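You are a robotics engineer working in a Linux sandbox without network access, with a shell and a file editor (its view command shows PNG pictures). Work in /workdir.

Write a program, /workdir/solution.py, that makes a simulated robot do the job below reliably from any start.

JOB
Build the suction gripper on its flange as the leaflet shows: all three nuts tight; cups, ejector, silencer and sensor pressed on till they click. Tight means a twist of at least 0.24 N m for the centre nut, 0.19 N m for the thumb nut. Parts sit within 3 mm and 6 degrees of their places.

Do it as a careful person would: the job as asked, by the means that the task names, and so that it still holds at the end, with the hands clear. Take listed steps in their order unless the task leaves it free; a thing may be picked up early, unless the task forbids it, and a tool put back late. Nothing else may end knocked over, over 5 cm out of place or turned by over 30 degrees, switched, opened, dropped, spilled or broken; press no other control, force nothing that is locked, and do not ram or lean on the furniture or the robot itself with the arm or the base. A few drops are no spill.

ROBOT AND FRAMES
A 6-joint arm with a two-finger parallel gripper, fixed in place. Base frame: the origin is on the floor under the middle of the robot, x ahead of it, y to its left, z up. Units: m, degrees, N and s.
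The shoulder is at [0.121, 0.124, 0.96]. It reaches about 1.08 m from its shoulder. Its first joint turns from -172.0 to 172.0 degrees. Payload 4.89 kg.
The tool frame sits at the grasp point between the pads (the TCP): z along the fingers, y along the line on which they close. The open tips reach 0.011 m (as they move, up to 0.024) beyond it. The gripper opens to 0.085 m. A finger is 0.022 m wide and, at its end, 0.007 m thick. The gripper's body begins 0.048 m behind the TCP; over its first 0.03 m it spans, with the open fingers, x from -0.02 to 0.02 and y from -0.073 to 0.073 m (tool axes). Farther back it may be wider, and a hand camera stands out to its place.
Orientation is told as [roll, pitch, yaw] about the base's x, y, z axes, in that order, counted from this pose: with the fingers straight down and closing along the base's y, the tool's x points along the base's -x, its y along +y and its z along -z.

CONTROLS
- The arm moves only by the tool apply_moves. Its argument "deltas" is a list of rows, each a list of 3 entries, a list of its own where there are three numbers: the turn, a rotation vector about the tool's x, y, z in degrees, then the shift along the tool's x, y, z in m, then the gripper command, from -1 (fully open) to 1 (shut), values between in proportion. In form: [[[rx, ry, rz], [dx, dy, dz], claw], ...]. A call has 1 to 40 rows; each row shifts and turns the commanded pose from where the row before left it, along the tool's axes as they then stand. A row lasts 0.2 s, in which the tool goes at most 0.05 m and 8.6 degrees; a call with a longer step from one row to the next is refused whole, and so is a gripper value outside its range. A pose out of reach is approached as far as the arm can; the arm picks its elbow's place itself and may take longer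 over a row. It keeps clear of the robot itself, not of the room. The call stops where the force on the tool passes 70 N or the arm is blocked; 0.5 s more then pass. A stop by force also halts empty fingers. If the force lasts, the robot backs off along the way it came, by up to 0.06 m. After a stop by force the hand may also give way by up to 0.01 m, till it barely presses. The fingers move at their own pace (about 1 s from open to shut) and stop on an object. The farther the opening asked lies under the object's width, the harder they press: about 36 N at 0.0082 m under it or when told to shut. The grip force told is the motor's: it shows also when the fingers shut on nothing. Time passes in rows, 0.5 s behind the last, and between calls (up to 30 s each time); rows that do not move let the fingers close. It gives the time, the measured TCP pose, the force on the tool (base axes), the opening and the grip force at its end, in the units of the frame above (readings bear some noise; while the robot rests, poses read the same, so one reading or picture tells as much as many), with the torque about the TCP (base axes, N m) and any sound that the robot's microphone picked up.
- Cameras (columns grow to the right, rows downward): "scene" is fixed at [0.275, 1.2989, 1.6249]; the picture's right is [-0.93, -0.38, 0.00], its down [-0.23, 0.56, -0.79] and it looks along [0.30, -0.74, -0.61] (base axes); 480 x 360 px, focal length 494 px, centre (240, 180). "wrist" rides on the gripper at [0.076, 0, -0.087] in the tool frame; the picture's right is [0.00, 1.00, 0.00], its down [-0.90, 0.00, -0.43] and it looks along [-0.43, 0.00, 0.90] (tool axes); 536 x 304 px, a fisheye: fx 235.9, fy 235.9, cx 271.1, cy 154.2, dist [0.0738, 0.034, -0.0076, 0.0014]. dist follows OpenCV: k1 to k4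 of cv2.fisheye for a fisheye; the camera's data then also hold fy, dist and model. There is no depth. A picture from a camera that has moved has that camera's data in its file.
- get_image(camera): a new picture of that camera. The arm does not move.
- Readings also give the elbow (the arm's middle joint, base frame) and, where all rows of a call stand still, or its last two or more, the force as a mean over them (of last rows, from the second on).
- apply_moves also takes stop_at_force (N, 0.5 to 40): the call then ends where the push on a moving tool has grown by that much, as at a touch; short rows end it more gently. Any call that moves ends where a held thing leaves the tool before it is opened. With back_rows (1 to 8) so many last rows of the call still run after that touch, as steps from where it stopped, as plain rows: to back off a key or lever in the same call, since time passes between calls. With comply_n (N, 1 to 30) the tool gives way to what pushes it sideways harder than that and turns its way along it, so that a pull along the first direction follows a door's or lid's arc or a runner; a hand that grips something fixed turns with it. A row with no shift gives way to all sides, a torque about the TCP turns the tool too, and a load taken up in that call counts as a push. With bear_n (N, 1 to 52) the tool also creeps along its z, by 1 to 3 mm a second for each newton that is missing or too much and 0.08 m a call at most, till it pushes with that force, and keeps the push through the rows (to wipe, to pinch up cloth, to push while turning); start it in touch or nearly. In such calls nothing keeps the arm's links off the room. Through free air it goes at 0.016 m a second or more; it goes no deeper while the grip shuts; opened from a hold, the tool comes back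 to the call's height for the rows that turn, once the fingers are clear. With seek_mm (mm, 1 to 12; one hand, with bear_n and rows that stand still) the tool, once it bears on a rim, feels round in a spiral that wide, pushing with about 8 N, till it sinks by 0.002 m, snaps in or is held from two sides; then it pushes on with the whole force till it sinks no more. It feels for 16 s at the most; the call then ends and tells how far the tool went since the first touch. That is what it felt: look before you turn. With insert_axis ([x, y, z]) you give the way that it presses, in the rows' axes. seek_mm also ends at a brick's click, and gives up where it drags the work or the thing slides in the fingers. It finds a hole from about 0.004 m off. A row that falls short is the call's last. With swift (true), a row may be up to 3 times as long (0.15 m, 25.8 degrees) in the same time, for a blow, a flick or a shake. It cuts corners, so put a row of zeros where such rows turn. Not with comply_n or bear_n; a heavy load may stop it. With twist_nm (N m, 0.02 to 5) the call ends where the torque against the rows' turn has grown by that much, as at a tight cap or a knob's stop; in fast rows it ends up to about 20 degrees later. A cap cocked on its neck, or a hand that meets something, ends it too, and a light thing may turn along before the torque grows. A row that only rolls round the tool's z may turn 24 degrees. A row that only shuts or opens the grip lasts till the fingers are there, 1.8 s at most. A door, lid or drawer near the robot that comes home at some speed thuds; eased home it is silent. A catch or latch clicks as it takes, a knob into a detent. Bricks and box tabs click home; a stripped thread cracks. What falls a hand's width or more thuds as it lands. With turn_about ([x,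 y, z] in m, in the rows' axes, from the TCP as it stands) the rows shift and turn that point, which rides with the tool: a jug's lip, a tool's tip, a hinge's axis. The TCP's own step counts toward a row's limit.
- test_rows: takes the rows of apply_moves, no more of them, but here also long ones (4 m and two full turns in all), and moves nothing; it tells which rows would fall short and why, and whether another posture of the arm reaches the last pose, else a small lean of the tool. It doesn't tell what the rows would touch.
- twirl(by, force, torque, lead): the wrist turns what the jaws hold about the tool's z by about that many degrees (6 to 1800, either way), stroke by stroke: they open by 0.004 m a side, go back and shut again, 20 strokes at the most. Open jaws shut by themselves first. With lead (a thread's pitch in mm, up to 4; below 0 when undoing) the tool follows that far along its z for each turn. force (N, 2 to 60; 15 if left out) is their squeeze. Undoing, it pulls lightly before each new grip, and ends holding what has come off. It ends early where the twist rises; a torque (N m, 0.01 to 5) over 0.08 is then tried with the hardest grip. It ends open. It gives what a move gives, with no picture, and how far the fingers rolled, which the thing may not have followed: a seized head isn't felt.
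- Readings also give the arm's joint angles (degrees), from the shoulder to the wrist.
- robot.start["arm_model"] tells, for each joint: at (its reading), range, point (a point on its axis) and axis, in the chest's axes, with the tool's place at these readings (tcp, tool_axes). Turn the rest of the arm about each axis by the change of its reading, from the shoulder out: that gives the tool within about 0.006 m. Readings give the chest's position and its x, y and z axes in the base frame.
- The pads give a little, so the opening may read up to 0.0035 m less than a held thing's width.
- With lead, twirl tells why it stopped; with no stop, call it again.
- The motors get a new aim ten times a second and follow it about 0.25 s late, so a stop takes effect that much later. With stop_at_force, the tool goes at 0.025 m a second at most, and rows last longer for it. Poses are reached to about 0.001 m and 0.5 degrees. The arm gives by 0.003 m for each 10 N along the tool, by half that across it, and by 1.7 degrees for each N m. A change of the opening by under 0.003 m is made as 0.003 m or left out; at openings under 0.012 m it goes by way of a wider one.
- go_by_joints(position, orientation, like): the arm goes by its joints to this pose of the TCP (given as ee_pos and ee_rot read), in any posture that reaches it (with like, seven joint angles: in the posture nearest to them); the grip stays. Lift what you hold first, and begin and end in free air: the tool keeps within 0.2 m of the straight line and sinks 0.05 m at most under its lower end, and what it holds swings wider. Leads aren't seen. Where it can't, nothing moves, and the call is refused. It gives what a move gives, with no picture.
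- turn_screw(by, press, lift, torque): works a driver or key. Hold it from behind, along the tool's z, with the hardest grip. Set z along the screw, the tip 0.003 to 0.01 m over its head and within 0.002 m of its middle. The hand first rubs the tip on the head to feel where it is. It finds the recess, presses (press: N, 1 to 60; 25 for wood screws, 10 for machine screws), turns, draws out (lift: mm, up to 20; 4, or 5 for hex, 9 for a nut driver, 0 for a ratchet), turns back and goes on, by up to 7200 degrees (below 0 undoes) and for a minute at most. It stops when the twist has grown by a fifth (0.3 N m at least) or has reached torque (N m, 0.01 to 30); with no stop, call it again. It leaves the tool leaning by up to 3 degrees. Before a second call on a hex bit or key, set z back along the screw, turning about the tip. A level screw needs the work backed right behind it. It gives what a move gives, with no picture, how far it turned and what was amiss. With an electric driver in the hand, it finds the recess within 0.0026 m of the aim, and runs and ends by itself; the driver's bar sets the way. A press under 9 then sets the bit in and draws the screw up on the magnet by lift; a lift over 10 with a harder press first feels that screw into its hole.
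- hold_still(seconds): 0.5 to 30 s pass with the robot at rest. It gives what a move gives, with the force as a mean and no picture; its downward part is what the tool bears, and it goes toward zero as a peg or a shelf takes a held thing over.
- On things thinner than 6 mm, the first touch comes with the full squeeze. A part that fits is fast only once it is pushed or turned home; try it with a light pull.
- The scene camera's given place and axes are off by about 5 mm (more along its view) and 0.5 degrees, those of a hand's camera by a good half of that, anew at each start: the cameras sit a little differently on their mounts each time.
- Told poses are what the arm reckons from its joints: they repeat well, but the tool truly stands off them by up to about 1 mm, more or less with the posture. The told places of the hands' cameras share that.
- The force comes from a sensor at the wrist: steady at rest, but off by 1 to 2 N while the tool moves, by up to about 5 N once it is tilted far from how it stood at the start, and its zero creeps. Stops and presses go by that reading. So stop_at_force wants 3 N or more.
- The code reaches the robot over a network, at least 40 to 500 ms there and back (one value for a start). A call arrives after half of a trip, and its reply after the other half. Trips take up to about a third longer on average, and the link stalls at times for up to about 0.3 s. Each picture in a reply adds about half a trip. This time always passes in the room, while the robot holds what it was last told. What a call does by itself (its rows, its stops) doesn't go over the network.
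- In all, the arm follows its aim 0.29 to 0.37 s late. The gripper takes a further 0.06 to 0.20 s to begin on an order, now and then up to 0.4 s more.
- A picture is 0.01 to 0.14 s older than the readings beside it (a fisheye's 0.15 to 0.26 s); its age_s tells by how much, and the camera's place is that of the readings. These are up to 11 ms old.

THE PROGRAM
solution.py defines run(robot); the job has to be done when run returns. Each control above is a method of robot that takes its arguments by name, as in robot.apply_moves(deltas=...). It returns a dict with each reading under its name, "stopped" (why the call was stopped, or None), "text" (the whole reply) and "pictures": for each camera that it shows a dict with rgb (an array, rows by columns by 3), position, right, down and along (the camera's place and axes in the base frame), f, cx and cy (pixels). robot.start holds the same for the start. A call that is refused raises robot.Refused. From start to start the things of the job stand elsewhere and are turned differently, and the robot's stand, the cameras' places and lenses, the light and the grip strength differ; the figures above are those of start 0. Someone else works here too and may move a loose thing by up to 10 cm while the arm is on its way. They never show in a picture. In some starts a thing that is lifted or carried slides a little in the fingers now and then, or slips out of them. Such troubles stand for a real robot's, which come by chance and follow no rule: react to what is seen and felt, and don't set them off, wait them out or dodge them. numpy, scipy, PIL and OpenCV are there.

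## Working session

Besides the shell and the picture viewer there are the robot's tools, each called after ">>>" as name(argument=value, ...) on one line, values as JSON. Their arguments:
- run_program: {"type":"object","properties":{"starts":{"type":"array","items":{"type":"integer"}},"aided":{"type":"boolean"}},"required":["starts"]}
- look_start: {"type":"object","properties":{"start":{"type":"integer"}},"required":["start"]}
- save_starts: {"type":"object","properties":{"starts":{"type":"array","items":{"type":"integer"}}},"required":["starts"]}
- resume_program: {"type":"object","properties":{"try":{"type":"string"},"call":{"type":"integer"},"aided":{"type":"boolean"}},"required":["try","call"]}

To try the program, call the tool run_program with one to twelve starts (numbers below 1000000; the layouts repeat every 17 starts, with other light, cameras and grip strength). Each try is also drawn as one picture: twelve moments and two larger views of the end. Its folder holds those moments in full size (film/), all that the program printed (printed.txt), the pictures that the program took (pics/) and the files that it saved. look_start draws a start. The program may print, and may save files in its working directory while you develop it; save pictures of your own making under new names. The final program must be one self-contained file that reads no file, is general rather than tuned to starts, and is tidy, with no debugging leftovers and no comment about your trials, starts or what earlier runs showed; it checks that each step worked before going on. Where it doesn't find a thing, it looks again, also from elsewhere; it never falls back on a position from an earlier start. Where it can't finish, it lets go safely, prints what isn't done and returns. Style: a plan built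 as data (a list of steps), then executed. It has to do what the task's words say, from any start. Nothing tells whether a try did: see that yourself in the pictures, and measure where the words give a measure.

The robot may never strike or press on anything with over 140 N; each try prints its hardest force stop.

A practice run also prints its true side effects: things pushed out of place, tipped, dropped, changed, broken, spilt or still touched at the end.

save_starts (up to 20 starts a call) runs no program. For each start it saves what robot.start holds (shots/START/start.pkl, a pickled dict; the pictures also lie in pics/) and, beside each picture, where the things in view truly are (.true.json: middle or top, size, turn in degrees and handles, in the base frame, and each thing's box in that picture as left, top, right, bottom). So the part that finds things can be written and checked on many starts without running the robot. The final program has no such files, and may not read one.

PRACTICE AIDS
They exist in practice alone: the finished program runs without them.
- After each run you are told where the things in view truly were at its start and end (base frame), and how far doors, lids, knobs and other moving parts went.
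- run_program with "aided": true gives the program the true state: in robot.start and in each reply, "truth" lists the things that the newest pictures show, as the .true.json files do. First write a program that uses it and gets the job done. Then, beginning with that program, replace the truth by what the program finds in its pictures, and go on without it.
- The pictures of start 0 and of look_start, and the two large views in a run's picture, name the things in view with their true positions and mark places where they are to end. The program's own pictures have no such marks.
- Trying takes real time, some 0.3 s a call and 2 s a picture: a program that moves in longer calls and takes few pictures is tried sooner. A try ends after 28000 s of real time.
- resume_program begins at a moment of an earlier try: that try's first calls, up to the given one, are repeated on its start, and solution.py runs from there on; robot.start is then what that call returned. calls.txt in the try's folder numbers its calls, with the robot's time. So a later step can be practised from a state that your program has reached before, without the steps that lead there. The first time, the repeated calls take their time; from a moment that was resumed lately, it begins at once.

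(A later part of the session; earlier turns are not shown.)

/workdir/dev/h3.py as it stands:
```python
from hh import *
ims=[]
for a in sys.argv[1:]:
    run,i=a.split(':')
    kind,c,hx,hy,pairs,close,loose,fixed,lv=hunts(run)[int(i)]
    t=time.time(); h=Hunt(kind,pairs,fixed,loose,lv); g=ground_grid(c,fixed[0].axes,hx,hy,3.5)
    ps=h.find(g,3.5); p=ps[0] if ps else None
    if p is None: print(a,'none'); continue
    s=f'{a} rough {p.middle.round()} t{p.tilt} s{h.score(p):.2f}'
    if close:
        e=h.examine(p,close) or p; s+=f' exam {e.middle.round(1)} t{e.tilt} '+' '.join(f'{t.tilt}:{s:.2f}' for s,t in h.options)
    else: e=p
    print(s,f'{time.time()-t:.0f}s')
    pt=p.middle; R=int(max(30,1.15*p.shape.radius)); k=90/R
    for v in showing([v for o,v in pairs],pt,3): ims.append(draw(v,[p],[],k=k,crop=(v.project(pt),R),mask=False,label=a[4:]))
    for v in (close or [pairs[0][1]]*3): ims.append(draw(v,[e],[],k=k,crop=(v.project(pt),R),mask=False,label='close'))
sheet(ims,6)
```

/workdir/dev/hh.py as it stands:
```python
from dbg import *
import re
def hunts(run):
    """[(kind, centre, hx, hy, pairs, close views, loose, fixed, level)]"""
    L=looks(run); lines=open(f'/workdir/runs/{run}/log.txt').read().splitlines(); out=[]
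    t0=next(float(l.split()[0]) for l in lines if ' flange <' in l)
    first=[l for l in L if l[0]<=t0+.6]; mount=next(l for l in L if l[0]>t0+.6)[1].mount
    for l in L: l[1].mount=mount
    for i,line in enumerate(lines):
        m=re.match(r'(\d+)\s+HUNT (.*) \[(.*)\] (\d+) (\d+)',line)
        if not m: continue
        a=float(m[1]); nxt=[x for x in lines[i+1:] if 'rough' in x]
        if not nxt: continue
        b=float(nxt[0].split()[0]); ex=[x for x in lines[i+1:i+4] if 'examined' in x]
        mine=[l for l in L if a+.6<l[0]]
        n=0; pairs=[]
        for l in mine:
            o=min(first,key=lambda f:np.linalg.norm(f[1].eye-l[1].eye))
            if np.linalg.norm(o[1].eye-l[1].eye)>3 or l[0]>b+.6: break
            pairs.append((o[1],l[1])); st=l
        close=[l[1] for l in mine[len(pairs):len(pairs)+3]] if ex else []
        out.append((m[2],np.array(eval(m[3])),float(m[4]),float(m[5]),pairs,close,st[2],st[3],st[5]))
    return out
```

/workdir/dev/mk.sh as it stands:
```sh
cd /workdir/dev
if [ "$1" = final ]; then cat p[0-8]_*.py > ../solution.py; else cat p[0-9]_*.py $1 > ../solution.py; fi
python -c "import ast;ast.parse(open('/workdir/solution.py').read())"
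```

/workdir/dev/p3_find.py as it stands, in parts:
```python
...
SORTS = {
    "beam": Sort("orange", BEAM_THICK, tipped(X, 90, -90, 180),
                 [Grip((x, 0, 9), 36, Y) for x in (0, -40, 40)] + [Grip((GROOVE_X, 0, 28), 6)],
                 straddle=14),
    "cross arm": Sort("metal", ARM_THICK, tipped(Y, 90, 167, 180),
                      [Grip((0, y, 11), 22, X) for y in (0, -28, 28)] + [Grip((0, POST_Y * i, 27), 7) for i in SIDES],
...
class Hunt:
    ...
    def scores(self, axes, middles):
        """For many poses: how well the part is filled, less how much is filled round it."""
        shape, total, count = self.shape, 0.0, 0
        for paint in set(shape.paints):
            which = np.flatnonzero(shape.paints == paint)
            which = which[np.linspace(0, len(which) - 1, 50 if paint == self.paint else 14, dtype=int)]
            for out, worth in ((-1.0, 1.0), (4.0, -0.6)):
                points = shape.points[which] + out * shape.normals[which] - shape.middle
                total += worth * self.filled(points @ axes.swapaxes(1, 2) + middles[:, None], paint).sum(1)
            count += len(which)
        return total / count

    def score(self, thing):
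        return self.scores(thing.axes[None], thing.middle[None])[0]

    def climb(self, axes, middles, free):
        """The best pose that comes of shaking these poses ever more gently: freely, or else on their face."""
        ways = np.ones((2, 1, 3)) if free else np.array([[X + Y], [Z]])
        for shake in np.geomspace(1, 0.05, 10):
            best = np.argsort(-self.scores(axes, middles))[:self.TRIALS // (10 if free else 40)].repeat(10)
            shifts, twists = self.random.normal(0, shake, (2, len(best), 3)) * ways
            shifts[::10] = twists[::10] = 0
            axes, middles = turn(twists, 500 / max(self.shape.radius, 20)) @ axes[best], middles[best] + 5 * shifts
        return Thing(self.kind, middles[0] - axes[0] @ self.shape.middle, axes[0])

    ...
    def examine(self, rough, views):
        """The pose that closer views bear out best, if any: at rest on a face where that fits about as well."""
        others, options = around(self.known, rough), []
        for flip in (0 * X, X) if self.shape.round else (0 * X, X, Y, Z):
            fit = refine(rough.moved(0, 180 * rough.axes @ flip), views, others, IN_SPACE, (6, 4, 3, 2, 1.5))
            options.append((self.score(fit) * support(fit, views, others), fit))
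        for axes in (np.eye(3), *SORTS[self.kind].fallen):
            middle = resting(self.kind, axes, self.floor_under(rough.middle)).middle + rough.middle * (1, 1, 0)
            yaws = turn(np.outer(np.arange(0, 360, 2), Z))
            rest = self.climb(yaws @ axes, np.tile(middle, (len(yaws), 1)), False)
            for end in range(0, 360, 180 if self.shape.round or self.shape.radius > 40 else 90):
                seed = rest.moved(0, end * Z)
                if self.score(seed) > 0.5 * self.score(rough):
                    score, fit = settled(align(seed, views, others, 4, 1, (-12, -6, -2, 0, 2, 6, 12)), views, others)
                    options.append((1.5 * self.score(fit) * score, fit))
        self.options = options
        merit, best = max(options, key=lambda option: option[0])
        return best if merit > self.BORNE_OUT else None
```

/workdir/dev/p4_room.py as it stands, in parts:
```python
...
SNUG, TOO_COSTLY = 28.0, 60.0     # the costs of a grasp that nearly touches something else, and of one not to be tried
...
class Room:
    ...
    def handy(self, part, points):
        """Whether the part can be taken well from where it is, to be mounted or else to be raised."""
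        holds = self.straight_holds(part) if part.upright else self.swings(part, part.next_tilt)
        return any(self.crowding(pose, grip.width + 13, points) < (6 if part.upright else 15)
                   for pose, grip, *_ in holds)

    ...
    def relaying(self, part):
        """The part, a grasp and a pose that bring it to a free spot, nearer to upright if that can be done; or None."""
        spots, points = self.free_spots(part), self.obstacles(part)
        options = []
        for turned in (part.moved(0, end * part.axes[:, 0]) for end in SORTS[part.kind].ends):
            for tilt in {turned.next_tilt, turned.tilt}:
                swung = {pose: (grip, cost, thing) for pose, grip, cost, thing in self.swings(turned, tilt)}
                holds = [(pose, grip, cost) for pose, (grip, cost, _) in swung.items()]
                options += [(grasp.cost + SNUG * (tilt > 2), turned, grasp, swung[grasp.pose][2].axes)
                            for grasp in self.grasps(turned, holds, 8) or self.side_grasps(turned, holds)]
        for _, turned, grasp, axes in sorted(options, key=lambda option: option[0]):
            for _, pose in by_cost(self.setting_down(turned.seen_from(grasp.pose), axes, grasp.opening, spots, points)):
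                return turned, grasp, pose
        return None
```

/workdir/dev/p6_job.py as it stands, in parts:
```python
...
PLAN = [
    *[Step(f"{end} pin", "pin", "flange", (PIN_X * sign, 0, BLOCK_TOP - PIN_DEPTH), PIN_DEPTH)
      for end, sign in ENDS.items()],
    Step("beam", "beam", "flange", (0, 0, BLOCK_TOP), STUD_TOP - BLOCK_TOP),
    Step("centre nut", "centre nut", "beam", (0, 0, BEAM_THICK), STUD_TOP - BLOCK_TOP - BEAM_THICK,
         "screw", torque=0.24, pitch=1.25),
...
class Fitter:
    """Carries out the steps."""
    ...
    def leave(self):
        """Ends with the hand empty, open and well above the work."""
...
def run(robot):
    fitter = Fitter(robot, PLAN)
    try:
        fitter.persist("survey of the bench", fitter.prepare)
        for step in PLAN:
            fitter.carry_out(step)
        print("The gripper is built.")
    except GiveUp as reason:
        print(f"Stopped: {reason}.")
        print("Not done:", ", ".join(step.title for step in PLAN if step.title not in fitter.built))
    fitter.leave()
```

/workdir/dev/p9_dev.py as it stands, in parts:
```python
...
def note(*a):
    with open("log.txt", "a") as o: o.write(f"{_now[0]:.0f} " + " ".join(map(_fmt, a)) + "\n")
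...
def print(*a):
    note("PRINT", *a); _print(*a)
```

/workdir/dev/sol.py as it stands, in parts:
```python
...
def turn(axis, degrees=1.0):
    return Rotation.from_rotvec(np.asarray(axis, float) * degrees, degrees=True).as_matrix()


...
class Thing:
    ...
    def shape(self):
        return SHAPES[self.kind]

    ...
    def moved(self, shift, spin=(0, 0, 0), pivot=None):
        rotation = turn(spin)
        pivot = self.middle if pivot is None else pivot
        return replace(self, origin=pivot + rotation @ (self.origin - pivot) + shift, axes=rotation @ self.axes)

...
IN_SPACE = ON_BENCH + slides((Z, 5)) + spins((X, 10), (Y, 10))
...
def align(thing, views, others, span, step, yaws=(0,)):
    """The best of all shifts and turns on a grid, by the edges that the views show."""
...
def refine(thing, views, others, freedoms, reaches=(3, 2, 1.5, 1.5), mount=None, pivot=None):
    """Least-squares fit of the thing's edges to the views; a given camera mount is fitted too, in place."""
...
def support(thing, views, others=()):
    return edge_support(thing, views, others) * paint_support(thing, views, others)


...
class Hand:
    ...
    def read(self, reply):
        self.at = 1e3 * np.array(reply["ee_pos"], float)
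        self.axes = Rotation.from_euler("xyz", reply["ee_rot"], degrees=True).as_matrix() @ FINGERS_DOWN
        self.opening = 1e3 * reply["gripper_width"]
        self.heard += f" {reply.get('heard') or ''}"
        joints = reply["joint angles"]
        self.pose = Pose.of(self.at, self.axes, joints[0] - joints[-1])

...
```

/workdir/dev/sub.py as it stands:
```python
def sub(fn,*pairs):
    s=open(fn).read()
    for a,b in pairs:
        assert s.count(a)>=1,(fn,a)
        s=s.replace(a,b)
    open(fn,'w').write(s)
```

View /workdir/tmp/a.png

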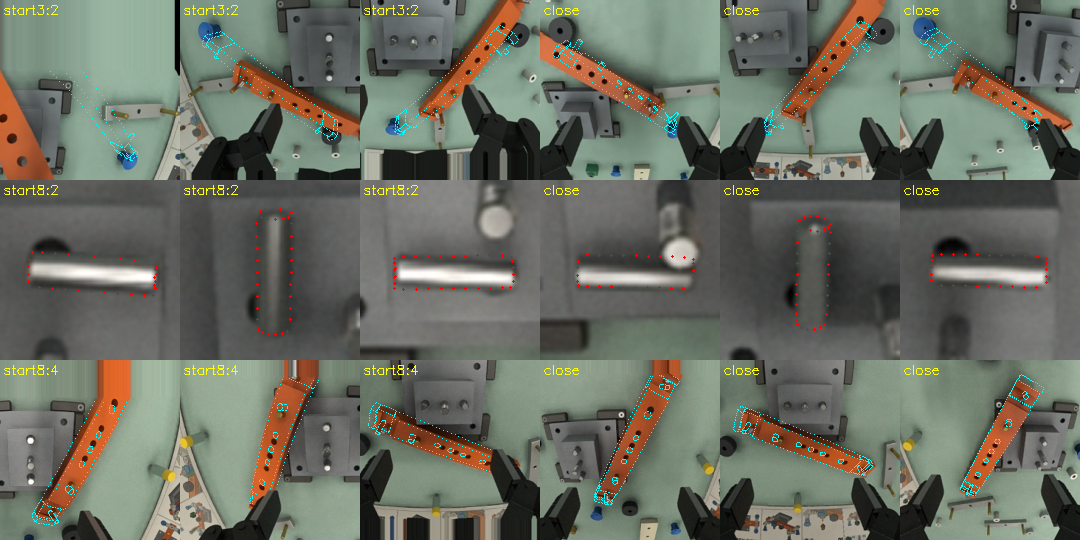

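```bash
cd /workdir/dev; python - <<'E'
from sub import sub
sub('p3_find.py',
('''        ways = np.ones((2, 1, 3)) if free else np.array([[X + Y], [Z]])
        for shake in np.geomspace(1, 0.05, 10):
            best = np.argsort(-self.scores(axes, middles))[:self.TRIALS // (10 if free else 40)].repeat(10)
            shifts, twists = self.random.normal(0, shake, (2, len(best), 3)) * ways
            shifts[::10] = twists[::10] = 0
            axes, middles = turn(twists, 500 / max(self.shape.radius, 20)) @ axes[best], middles[best] + 5 * shifts
''','''        sizes = np.ptp(self.shape.points, axis=0)
        levers = np.sqrt((sizes ** 2).sum() - sizes ** 2)
        scales = np.array([[np.maximum(5, sizes / 10)], [1000 / np.maximum(40, levers)]])
        ways = np.ones((2, 1, 3)) if free else np.array([[X + Y], [Z]])
        for shake in np.geomspace(1, 0.05, 14):
            best = np.argsort(-self.scores(axes, middles))[:self.TRIALS // (10 if free else 40)].repeat(10)
            shakes = self.random.normal(0, shake, (2, len(best), 3)) * scales
            shakes[:, ::10] = 0
            shifts, twists = np.einsum("nij,knj->kni", axes[best], shakes) * ways
            axes, middles = turn(twists) @ axes[best], middles[best] + shifts
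'''),
("which = which[np.linspace(0, len(which) - 1, 50 if paint == self.paint else 14, dtype=int)]",
 "which = np.random.default_rng(0).permutation(which)[:40 + round(shape.radius) if paint == self.paint else 14]"),
('''        for flip in (0 * X, X) if self.shape.round else (0 * X, X, Y, Z):
            fit = refine(rough.moved(0, 180 * rough.axes @ flip), views, others, IN_SPACE, (6, 4, 3, 2, 1.5))
''','''        length = rough.axes[:, np.ptp(self.shape.points, axis=0).argmax()]
        for flip, roll in product((0 * X, X), [0]) if self.shape.round else product((0 * X, Z), range(0, 360, 30)):
            fit = rough.moved(0, 180 * rough.axes @ flip).moved(0, roll * length)
            fit = refine(fit, views, others, IN_SPACE, (6, 4, 3, 2, 1.5))
'''))
sub('p4_room.py',("""            for tilt in {turned.next_tilt, turned.tilt}:
""","""            forfeit = SNUG * (1 + self.handy(turned, points))
            for tilt in {turned.next_tilt, turned.tilt}:
"""),("grasp.cost + SNUG * (tilt > 2)","grasp.cost + forfeit * (tilt > turned.next_tilt + 2)"))
sub('h3.py',("for s,t in h.options)","for s,t in sorted(h.options,key=lambda o:-o[0])[:5])"))
E
python h3.py 017_start3:2 017_start3:3 017_start8:3 017_start8:4 017_start8:5
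```

```text
017_start3:2 rough [632. 368. 763.] t60 s0.21 exam [631.5 368.1 762.6] t60 9:0.06 9:0.06 9:0.06 0:0.06 0:0.06 29s
017_start3:3 rough [613. 362. 753.] t124 s0.42 exam [622.3 380.  757. ] t0 0:0.14 0:0.14 180:0.10 180:0.09 142:0.09 41s
017_start8:3 rough [664. 253. 767.] t85 s0.39 exam [663.9 252.7 767.2] t8 8:0.27 8:0.27 9:0.27 9:0.27 8:0.27 22s
017_start8:4 rough [665. 251. 766.] t13 s0.39 exam [663.9 252.6 767.1] t9 9:0.28 9:0.28 8:0.28 8:0.28 9:0.28 42s
017_start8:5 rough [666. 257. 766.] t84 s0.39 exam [664.4 252.6 767.1] t8 8:0.28 8:0.28 8:0.26 8:0.26 5:0.23 22s
```

View /workdir/tmp/a.png

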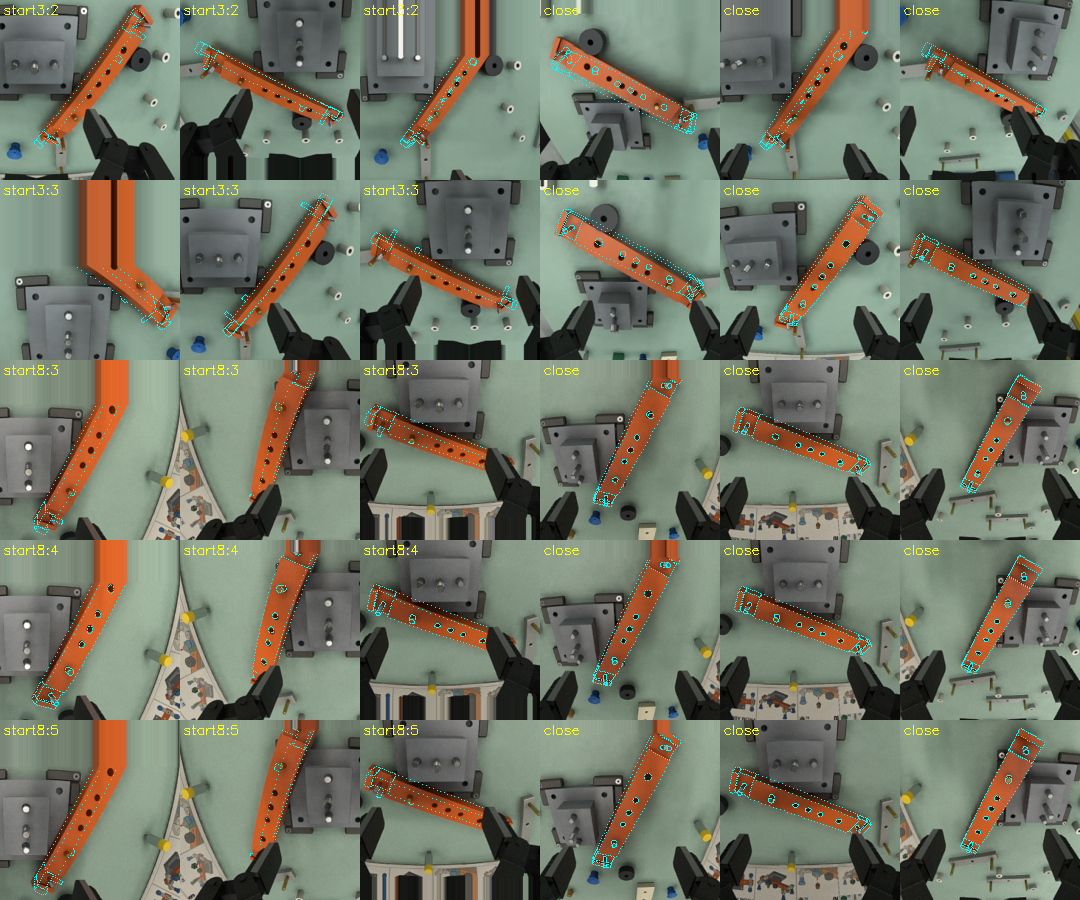

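```bash
cd /workdir/dev; python - <<'E'
from sub import sub
sub('p3_find.py',('''            fit = refine(fit, views, others, IN_SPACE, (6, 4, 3, 2, 1.5))
''','''            fit = align(fit, views, others, self.shape.radius / 8, self.shape.radius / 64)
            fit = refine(fit, views, others, IN_SPACE, (6, 4, 3, 2, 1.5))
'''))
E
python h3.py 017_start3:2 017_start3:3 017_start8:3 015_start4:0; cd ../runs; grep -l "left the tool" */log.txt */printed.txt; python - <<'E'
import glob,re,collections
d=collections.defaultdict(list)
for f in sorted(glob.glob('/workdir/runs/01[0-7]*/log.txt')):
    st=None
    for l in open(f):
        if ' STEP ' in l: st=l.split()[-1]
        m=re.search(r'lowered \[(.*)\] w (\S+)',l)
        if m: d[st].append((eval(m[1]),f[14:26]))
for k,v in d.items(): print(k,len(v),sorted(round(x[0][2],1) for x in v))
E
```

```text
017_start3:2 rough [632. 368. 763.] t60 s0.21 exam [620.2 376.9 766.4] t9 9:0.12 9:0.12 9:0.12 9:0.12 0:0.06 29s
017_start3:3 rough [613. 362. 753.] t124 s0.42 exam [619.6 374.3 748.9] t171 171:0.22 171:0.22 171:0.19 171:0.19 8:0.14 41s
017_start8:3 rough [664. 253. 767.] t85 s0.39 exam [663.9 252.7 767.2] t8 8:0.27 8:0.27 9:0.27 9:0.27 7:0.26 21s
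015_start4:0 rough [586. 401. 794.] t145 s0.68 exam [586.1 401.4 793.7] t40 40:0.16 133:0.16 0:0.07 0:0.07 90:0.05 4s
012_start2/log.txt
012_start4/log.txt
016_start3/log.txt
016_start4/log.txt
017_start2/log.txt
016_start4/printed.txt
pin 63 [-1.5, -1.4, -1.3, -1.2, -1.1, -0.9, -0.9, -0.9, -0.9, -0.9, -0.9, -0.9, -0.8, -0.8, -0.8, -0.8, -0.8, -0.8, -0.8, -0.8, -0.7, -0.7, -0.7, -0.7, -0.7, -0.7, -0.7, -0.7, -0.7, -0.7, -0.6, -0.6, -0.6, -0.6, -0.6, -0.6, -0.6, -0.6, -0.6, -0.6, -0.6, -0.5, -0.5, -0.5, -0.5, -0.5, -0.5, -0.5, -0.5, -0.4, -0.4, -0.4, -0.4, -0.4, -0.4, -0.4, -0.4, -0.4, -0.3, -0.3, -0.3, -0.3, 3.8]
beam 13 [-0.3, -0.2, -0.2, -0.1, -0.1, 0.0, -0.0, 0.0, 0.1, 0.1, 0.2, 0.4, 1.5]
nut 21 [5.5, 5.6, 5.7, 5.7, 5.8, 5.8, 6.0, 6.0, 6.0, 6.0, 6.1, 6.1, 6.1, 6.1, 7.4, 7.4, 7.4, 7.4, 7.5, 8.0, 10.6]
arm 14 [-0.4, -0.1, -0.1, 0.1, 0.1, 0.1, 0.2, 0.2, 0.2, 0.2, 0.2, 0.3, 0.3, 0.4]
sleeve 28 [-0.3, -0.3, -0.3, -0.3, -0.2, -0.2, -0.2, -0.2, -0.2, -0.2, -0.1, -0.1, -0.1, -0.1, -0.1, 0.0, 0.0, 0.0, 0.0, 0.1, 0.1, 0.1, 0.1, 0.2, 0.2, 0.3, 0.4, 0.4]
cup 28 [-0.9, -0.8, -0.7, -0.5, -0.5, -0.4, -0.3, -0.2, 0.2, 0.5, 0.5, 0.6, 0.7, 0.7, 0.8, 0.9, 0.9, 0.9, 0.9, 1.0, 1.0, 1.0, 1.0, 1.1, 1.1, 1.3, 1.3, 1.7]
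sensor 8 [-0.9, -0.2, 0.8, 0.9, 1.0, 1.3, 5.9, 6.9]
ejector 6 [1.2, 1.3, 1.3, 1.4, 1.4, 1.6]
silencer 6 [0.2, 1.1, 1.4, 1.5, 1.5, 1.6]
```

```bash
cd /workdir/dev; python - <<'E'
from sub import sub
sub('p3_find.py',("options.append((self.score(fit) * support(fit, views, others), fit))","options.append((self.score(fit) * support(fit, views, others) * (fit.floor > self.level - 3), fit))"))
sub('p6_job.py',('''    except GiveUp as reason:
        print(f"Stopped: {reason}.")
        print("Not done:", ", ".join(step.title for step in PLAN if step.title not in fitter.built))
    fitter.leave()''','''    except Exception as reason:
        print(f"Stopped ({type(reason).__name__}): {reason}.")
        print("Not done:", ", ".join(step.title for step in PLAN if step.title not in fitter.built))
    fitter.leave()'''))
open('p9_dev.py','a').write('''_persist = Fitter.persist
def _p(self, *a):
    try: return _persist(self, *a)
    except GiveUp: raise
    except Exception: note("CRASH", _tb.format_exc()); raise
Fitter.persist = _p
''')
s=open('f1.py').read()
open('tmp_g.py','w').write(s+'''
_P = dict.fromkeys(SORTS, 0.35); _P.update({"pin": 0, "beam": 0, "sensor": .6, "ejector": .6, "silencer": .6, "centre nut": .6}); _MID = 0.4
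''')
E
cp -r /workdir/dev/old2 /tmp/old2_copy 2>/dev/null; mkdir -p old3; cp p?_*.py old3/; sh mk.sh tmp_g.py
```

```text
(no output)
```

>>> run_program(starts=[0,10,11,12])

```text
start 0: the program ran to its end; ended at 1297 s after 503 calls; force stops 0; side effects: none; picture: runs/018_start0/film.png
truly, at the start (base frame, m): dowel pin middle [0.7, 0.181, 0.754], turned 147.0 degrees; dowel pin middle [0.865, -0.019, 0.754], turned 108.0 degrees; gripper beam middle [0.83, 0.388, 0.757], turned -71.0 degrees; cross arm middle [0.794, 0.658, 0.762], turned -95.0 degrees; spacer sleeve middle [0.636, 0.681, 0.752], turned -73.0 degrees; spacer sleeve middle [0.705, 0.558, 0.752], turned 95.0 degrees; cross arm middle [0.609, 0.462, 0.762], turned 13.0 degrees; spacer sleeve middle [0.52, 0.364, 0.752], turned -28.0 degrees; spacer sleeve middle [0.945, 0.51, 0.752], turned -142.0 degrees; centre nut middle [0.531, 0.548, 0.751], turned -157.0 degrees; thumb nut middle [0.686, 0.459, 0.748], turned -33.0 degrees; suction cup middle [0.674, -0.073, 0.753], turned 176.0 degrees; suction cup middle [0.638, 0.0, 0.753], turned 65.0 degrees; thumb nut middle [0.805, 0.553, 0.748], turned -9.0 degrees; suction cup middle [0.592, 0.357, 0.753], turned -13.0 degrees; suction cup middle [0.558, 0.303, 0.753], turned -173.0 degrees
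truly, at the end (base frame, m): gripper beam middle [0.684, 0.286, 0.801], turned -89.0 degrees; cross arm middle [0.685, 0.21, 0.789], turned 90.0 degrees; spacer sleeve middle [0.636, 0.681, 0.752], turned -73.0 degrees; spacer sleeve middle [0.705, 0.558, 0.752], turned 95.0 degrees; cross arm middle [0.682, 0.391, 0.817], turned -89.0 degrees; spacer sleeve middle [0.52, 0.364, 0.752], turned -28.0 degrees; spacer sleeve middle [0.945, 0.51, 0.752], turned -142.0 degrees; centre nut middle [0.685, 0.285, 0.811], turned 43.0 degrees; thumb nut middle [0.518, 0.658, 0.752], turned -10.0 degrees; suction cup middle [0.674, -0.073, 0.753], turned 176.0 degrees; suction cup middle [0.638, 0.0, 0.753], turned 65.0 degrees; thumb nut middle [0.805, 0.553, 0.748], turned -9.0 degrees; suction cup middle [0.545, 0.237, 0.753], turned -13.0 degrees; suction cup middle [0.558, 0.303, 0.753], turned -173.0 degrees; vacuum ejector middle [0.644, 0.062, 0.757], turned 135.0 degrees; silencer middle [0.623, -0.097, 0.752], turned 149.0 degrees
centre nut: the centre nut slipped out of the fingers
right cross arm: the cross arm slipped out of the fingers
left thumb nut: the thumb nut slipped out of the fingers
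left thumb nut: there is no way to take the thumb nut
left thumb nut: there is no way to take the thumb nut
left thumb nut: there is no way to take the thumb nut
left thumb nut: there is no way to take the thumb nut
left thumb nut: there is no way to take the thumb nut
left thumb nut: there is no way to take the thumb nut
left thumb nut: there is no way to take the thumb nut
Stopped (GiveUp): all attempts at the left thumb nut failed.
Not done: left thumb nut, right thumb nut, far left sleeve, near left sleeve, far right sleeve, near right sleeve, far left cup, near left cup, far right cup, near right cup, sensor, ejector, silencer

start 10: the program ran to its end; ended at 1743 s after 880 calls; force stops 0; side effects: gr spacer0 on the floor; picture: runs/018_start10/film.png
truly, at the start (base frame, m): dowel pin middle [0.897, 0.084, 0.754], turned -179.0 degrees; dowel pin middle [0.589, 0.221, 0.754], turned 170.0 degrees; gripper beam middle [0.813, 0.291, 0.757], turned 85.0 degrees; cross arm middle [0.732, 0.452, 0.762], turned 96.0 degrees; spacer sleeve middle [0.576, 0.456, 0.752], turned 135.0 degrees; spacer sleeve middle [0.716, 0.543, 0.752], turned 17.0 degrees; cross arm middle [0.479, 0.586, 0.762], turned 170.0 degrees; spacer sleeve middle [0.696, 0.724, 0.752], turned 13.0 degrees; spacer sleeve middle [0.654, 0.551, 0.752], turned 21.0 degrees; centre nut middle [0.507, 0.464, 0.751], turned -86.0 degrees; thumb nut middle [0.619, 0.503, 0.748], turned -61.0 degrees; suction cup middle [0.675, 0.04, 0.753], turned 6.0 degrees; suction cup middle [0.477, 0.353, 0.753], turned 160.0 degrees; thumb nut middle [0.533, 0.375, 0.748], turned 26.0 degrees; suction cup middle [0.746, 0.255, 0.753], turned -144.0 degrees; suction cup middle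 [0.56, 0.002, 0.753], turned -118.0 degrees
truly, at the end (base frame, m): dowel pin middle [0.635, 0.358, 0.784], turned -101.0 degrees; gripper beam middle [0.634, 0.335, 0.801], turned -90.0 degrees; cross arm middle [0.635, 0.44, 0.817], turned 90.0 degrees; spacer sleeve middle [0.716, 0.543, 0.752], turned 17.0 degrees; cross arm middle [0.498, 0.494, 0.751], turned 19.0 degrees; spacer sleeve middle [0.696, 0.724, 0.752], turned 13.0 degrees; spacer sleeve middle [0.654, 0.551, 0.752], turned 21.0 degrees; centre nut middle [0.635, 0.336, 0.811], turned 83.0 degrees; thumb nut middle [0.619, 0.503, 0.748], turned -61.0 degrees; suction cup middle [0.675, 0.04, 0.753], turned 6.0 degrees; suction cup middle [0.477, 0.353, 0.753], turned 160.0 degrees; thumb nut middle [0.533, 0.375, 0.748], turned 26.0 degrees; suction cup middle [0.685, 0.117, 0.753], turned -158.0 degrees; vacuum ejector middle [0.565, 0.566, 0.757], turned 43.0 degrees; silencer middle [0.672, -0.059, 0.752], turned -46.0 degrees; tool flange middle [0.635, 0.336, 0.777], turned -90.0 degrees
beam: the cross arm slipped out of the fingers
centre nut: the centre nut slipped out of the fingers
right cross arm: the cross arm slipped out of the fingers
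right cross arm: the fingers met something at the cross arm
right cross arm: the fingers met something at the cross arm
right cross arm: the cross arm could not be set down for a good grip
right cross arm: the cross arm could not be set down for a good grip
right cross arm: the cross arm could not be set down for a good grip
right cross arm: the cross arm could not be set down for a good grip
right cross arm: the cross arm could not be set down for a good grip
Stopped (GiveUp): all attempts at the right cross arm failed.
Not done: right cross arm, left thumb nut, right thumb nut, far left sleeve, near left sleeve, far right sleeve, near right sleeve, far left cup, near left cup, far right cup, near right cup, sensor, ejector, silencer

start 11: the program ran to its end; ended at 2011 s after 902 calls; force stops 0; side effects: none; picture: runs/018_start11/film.png
truly, at the start (base frame, m): dowel pin middle [0.639, 0.197, 0.754], turned 160.0 degrees; dowel pin middle [0.602, 0.012, 0.754], turned 107.0 degrees; gripper beam middle [0.69, 0.307, 0.757], turned -93.0 degrees; cross arm middle [0.566, 0.58, 0.762], turned -41.0 degrees; spacer sleeve middle [0.462, 0.618, 0.752], turned 169.0 degrees; spacer sleeve middle [0.571, 0.468, 0.752], turned -114.0 degrees; cross arm middle [0.808, 0.283, 0.762], turned 167.0 degrees; spacer sleeve middle [0.54, 0.388, 0.752], turned 99.0 degrees; spacer sleeve middle [0.603, 0.408, 0.752], turned -141.0 degrees; centre nut middle [0.594, 0.116, 0.751], turned -113.0 degrees; thumb nut middle [0.792, 0.605, 0.748], turned 72.0 degrees; suction cup middle [0.566, 0.186, 0.753], turned 127.0 degrees; suction cup middle [0.46, 0.231, 0.753], turned -39.0 degrees; thumb nut middle [0.46, 0.35, 0.748], turned -112.0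 degrees; suction cup middle [0.466, 0.035, 0.753], turned -177.0 degrees; suction cup middle [0.489, 0.175, 0.753], turned -77.0 degrees
truly, at the end (base frame, m): gripper beam middle [0.585, 0.285, 0.801], turned -89.0 degrees; cross arm middle [0.587, 0.181, 0.817], turned -89.0 degrees; spacer sleeve middle [0.536, 0.18, 0.819], turned 105.0 degrees; spacer sleeve middle [0.633, 0.392, 0.819], turned 170.0 degrees; cross arm middle [0.583, 0.39, 0.817], turned 91.0 degrees; spacer sleeve middle [0.533, 0.389, 0.819], turned 70.0 degrees; spacer sleeve middle [0.636, 0.182, 0.819], turned 35.0 degrees; centre nut middle [0.585, 0.285, 0.811], turned 89.0 degrees; thumb nut middle [0.587, 0.18, 0.815], turned 8.0 degrees; suction cup middle [0.565, 0.045, 0.753], turned 142.0 degrees; suction cup middle [0.633, 0.391, 0.844], turned -52.0 degrees; thumb nut middle [0.583, 0.39, 0.815], turned -160.0 degrees; suction cup middle [0.466, 0.035, 0.753], turned -177.0 degrees; suction cup middle [0.541, 0.429, 0.752], turned 113.0 degrees; vacuum ejector middle [0.542, -0.038, 0.757], turned -45.0 degrees; silencer middle [0.501, 0.084, 0.752], turned 80.0 degrees
centre nut: the centre nut slipped out of the fingers
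left cross arm: the cross arm slipped out of the fingers
right cross arm: the cross arm slipped out of the fingers
near right sleeve: the sleeve slipped out of the fingers
near left cup: there is no way to take the cup
near left cup: there is no way to take the cup
near left cup: there is no way to take the cup
near left cup: there is no way to take the cup
near left cup: there is no way to take the cup
near left cup: there is no way to take the cup
near left cup: there is no way to take the cup
near left cup: there is no way to take the cup
Stopped (GiveUp): all attempts at the near left cup failed.
Not done: near left cup, far right cup, near right cup, sensor, ejector, silencer

start 12: the program ran to its end; ended at 1682 s after 674 calls; force stops 0; side effects: none; picture: runs/018_start12/film.png
truly, at the start (base frame, m): dowel pin middle [0.849, 0.06, 0.754], turned -129.0 degrees; dowel pin middle [0.725, 0.163, 0.754], turned -5.0 degrees; gripper beam middle [0.803, 0.254, 0.757], turned -91.0 degrees; cross arm middle [0.65, 0.476, 0.762], turned 180.0 degrees; spacer sleeve middle [0.64, 0.177, 0.752], turned -97.0 degrees; spacer sleeve middle [0.798, 0.437, 0.752], turned -32.0 degrees; cross arm middle [0.608, 0.619, 0.762], turned 51.0 degrees; spacer sleeve middle [0.753, 0.537, 0.752], turned 76.0 degrees; spacer sleeve middle [0.895, 0.538, 0.752], turned -128.0 degrees; centre nut middle [0.492, 0.566, 0.751], turned 31.0 degrees; thumb nut middle [0.71, 0.389, 0.748], turned 90.0 degrees; suction cup middle [0.509, 0.376, 0.753], turned 66.0 degrees; suction cup middle [0.696, 0.105, 0.753], turned 34.0 degrees; thumb nut middle [0.526, 0.445, 0.748], turned 29.0 degrees; suction cup middle [0.856, 0.149, 0.753], turned -168.0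 degrees; suction cup middle [0.615, 0.096, 0.753], turned -147.0 degrees
truly, at the end (base frame, m): gripper beam middle [0.635, 0.284, 0.801], turned -90.0 degrees; cross arm middle [0.636, 0.389, 0.817], turned 90.0 degrees; spacer sleeve middle [0.587, 0.379, 0.747], turned 158.0 degrees; spacer sleeve middle [0.585, 0.389, 0.819], turned 13.0 degrees; cross arm middle [0.635, 0.18, 0.817], turned 90.0 degrees; spacer sleeve middle [0.684, 0.18, 0.819], turned 46.0 degrees; spacer sleeve middle [0.58, 0.201, 0.747], turned -161.0 degrees; centre nut middle [0.635, 0.285, 0.811], turned -40.0 degrees; thumb nut middle [0.634, 0.179, 0.815], turned 38.0 degrees; suction cup middle [0.509, 0.376, 0.753], turned 66.0 degrees; suction cup middle [0.696, 0.105, 0.753], turned 34.0 degrees; thumb nut middle [0.636, 0.389, 0.815], turned 38.0 degrees; suction cup middle [0.856, 0.149, 0.753], turned -168.0 degrees; suction cup middle [0.615, 0.096, 0.753], turned -147.0 degrees; vacuum ejector middle [0.504, 0.256, 0.757], turned 105.0 degrees; silencer middle [0.959, 0.016, 0.752], turned 106.0 degrees
right thumb nut: the thumb nut slipped out of the fingers
far left sleeve: the sleeve slipped out of the fingers
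near left sleeve: the sleeve slipped out of the fingers
near right sleeve: the sleeve slipped out of the fingers
near right sleeve: there is no way to take the sleeve
near right sleeve: there is no way to take the sleeve
near right sleeve: there is no way to take the sleeve
near right sleeve: there is no way to take the sleeve
near right sleeve: there is no way to take the sleeve
near right sleeve: there is no way to take the sleeve
near right sleeve: there is no way to take the sleeve
Stopped (GiveUp): all attempts at the near right sleeve failed.
Not done: near right sleeve, far left cup, near left cup, far right cup, near right cup, sensor, ejector, silencer
```

```bash
cd /workdir; ls runs | tail -20; wc -l dev/p?_*.py; cat dev/mk.sh
```

```text
015_start1
015_start2
015_start3
015_start4
016_start2
016_start3
016_start4
016_start5
016_start6
016_start7
017_start2
017_start3
017_start5
017_start6
017_start8
017_start9
018_start0
018_start10
018_start11
018_start12
   421 dev/p1_shapes.py
   335 dev/p2_vision.py
   304 dev/p3_find.py
   292 dev/p4_room.py
   202 dev/p5_hand.py
   457 dev/p6_job.py
    64 dev/p9_dev.py
  2075 total
cd /workdir/dev
if [ "$1" = final ]; then cat p[0-8]_*.py > ../solution.py; else cat p[0-9]_*.py $1 > ../solution.py; fi
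python -c "import ast;ast.parse(open('/workdir/solution.py').read())"
```

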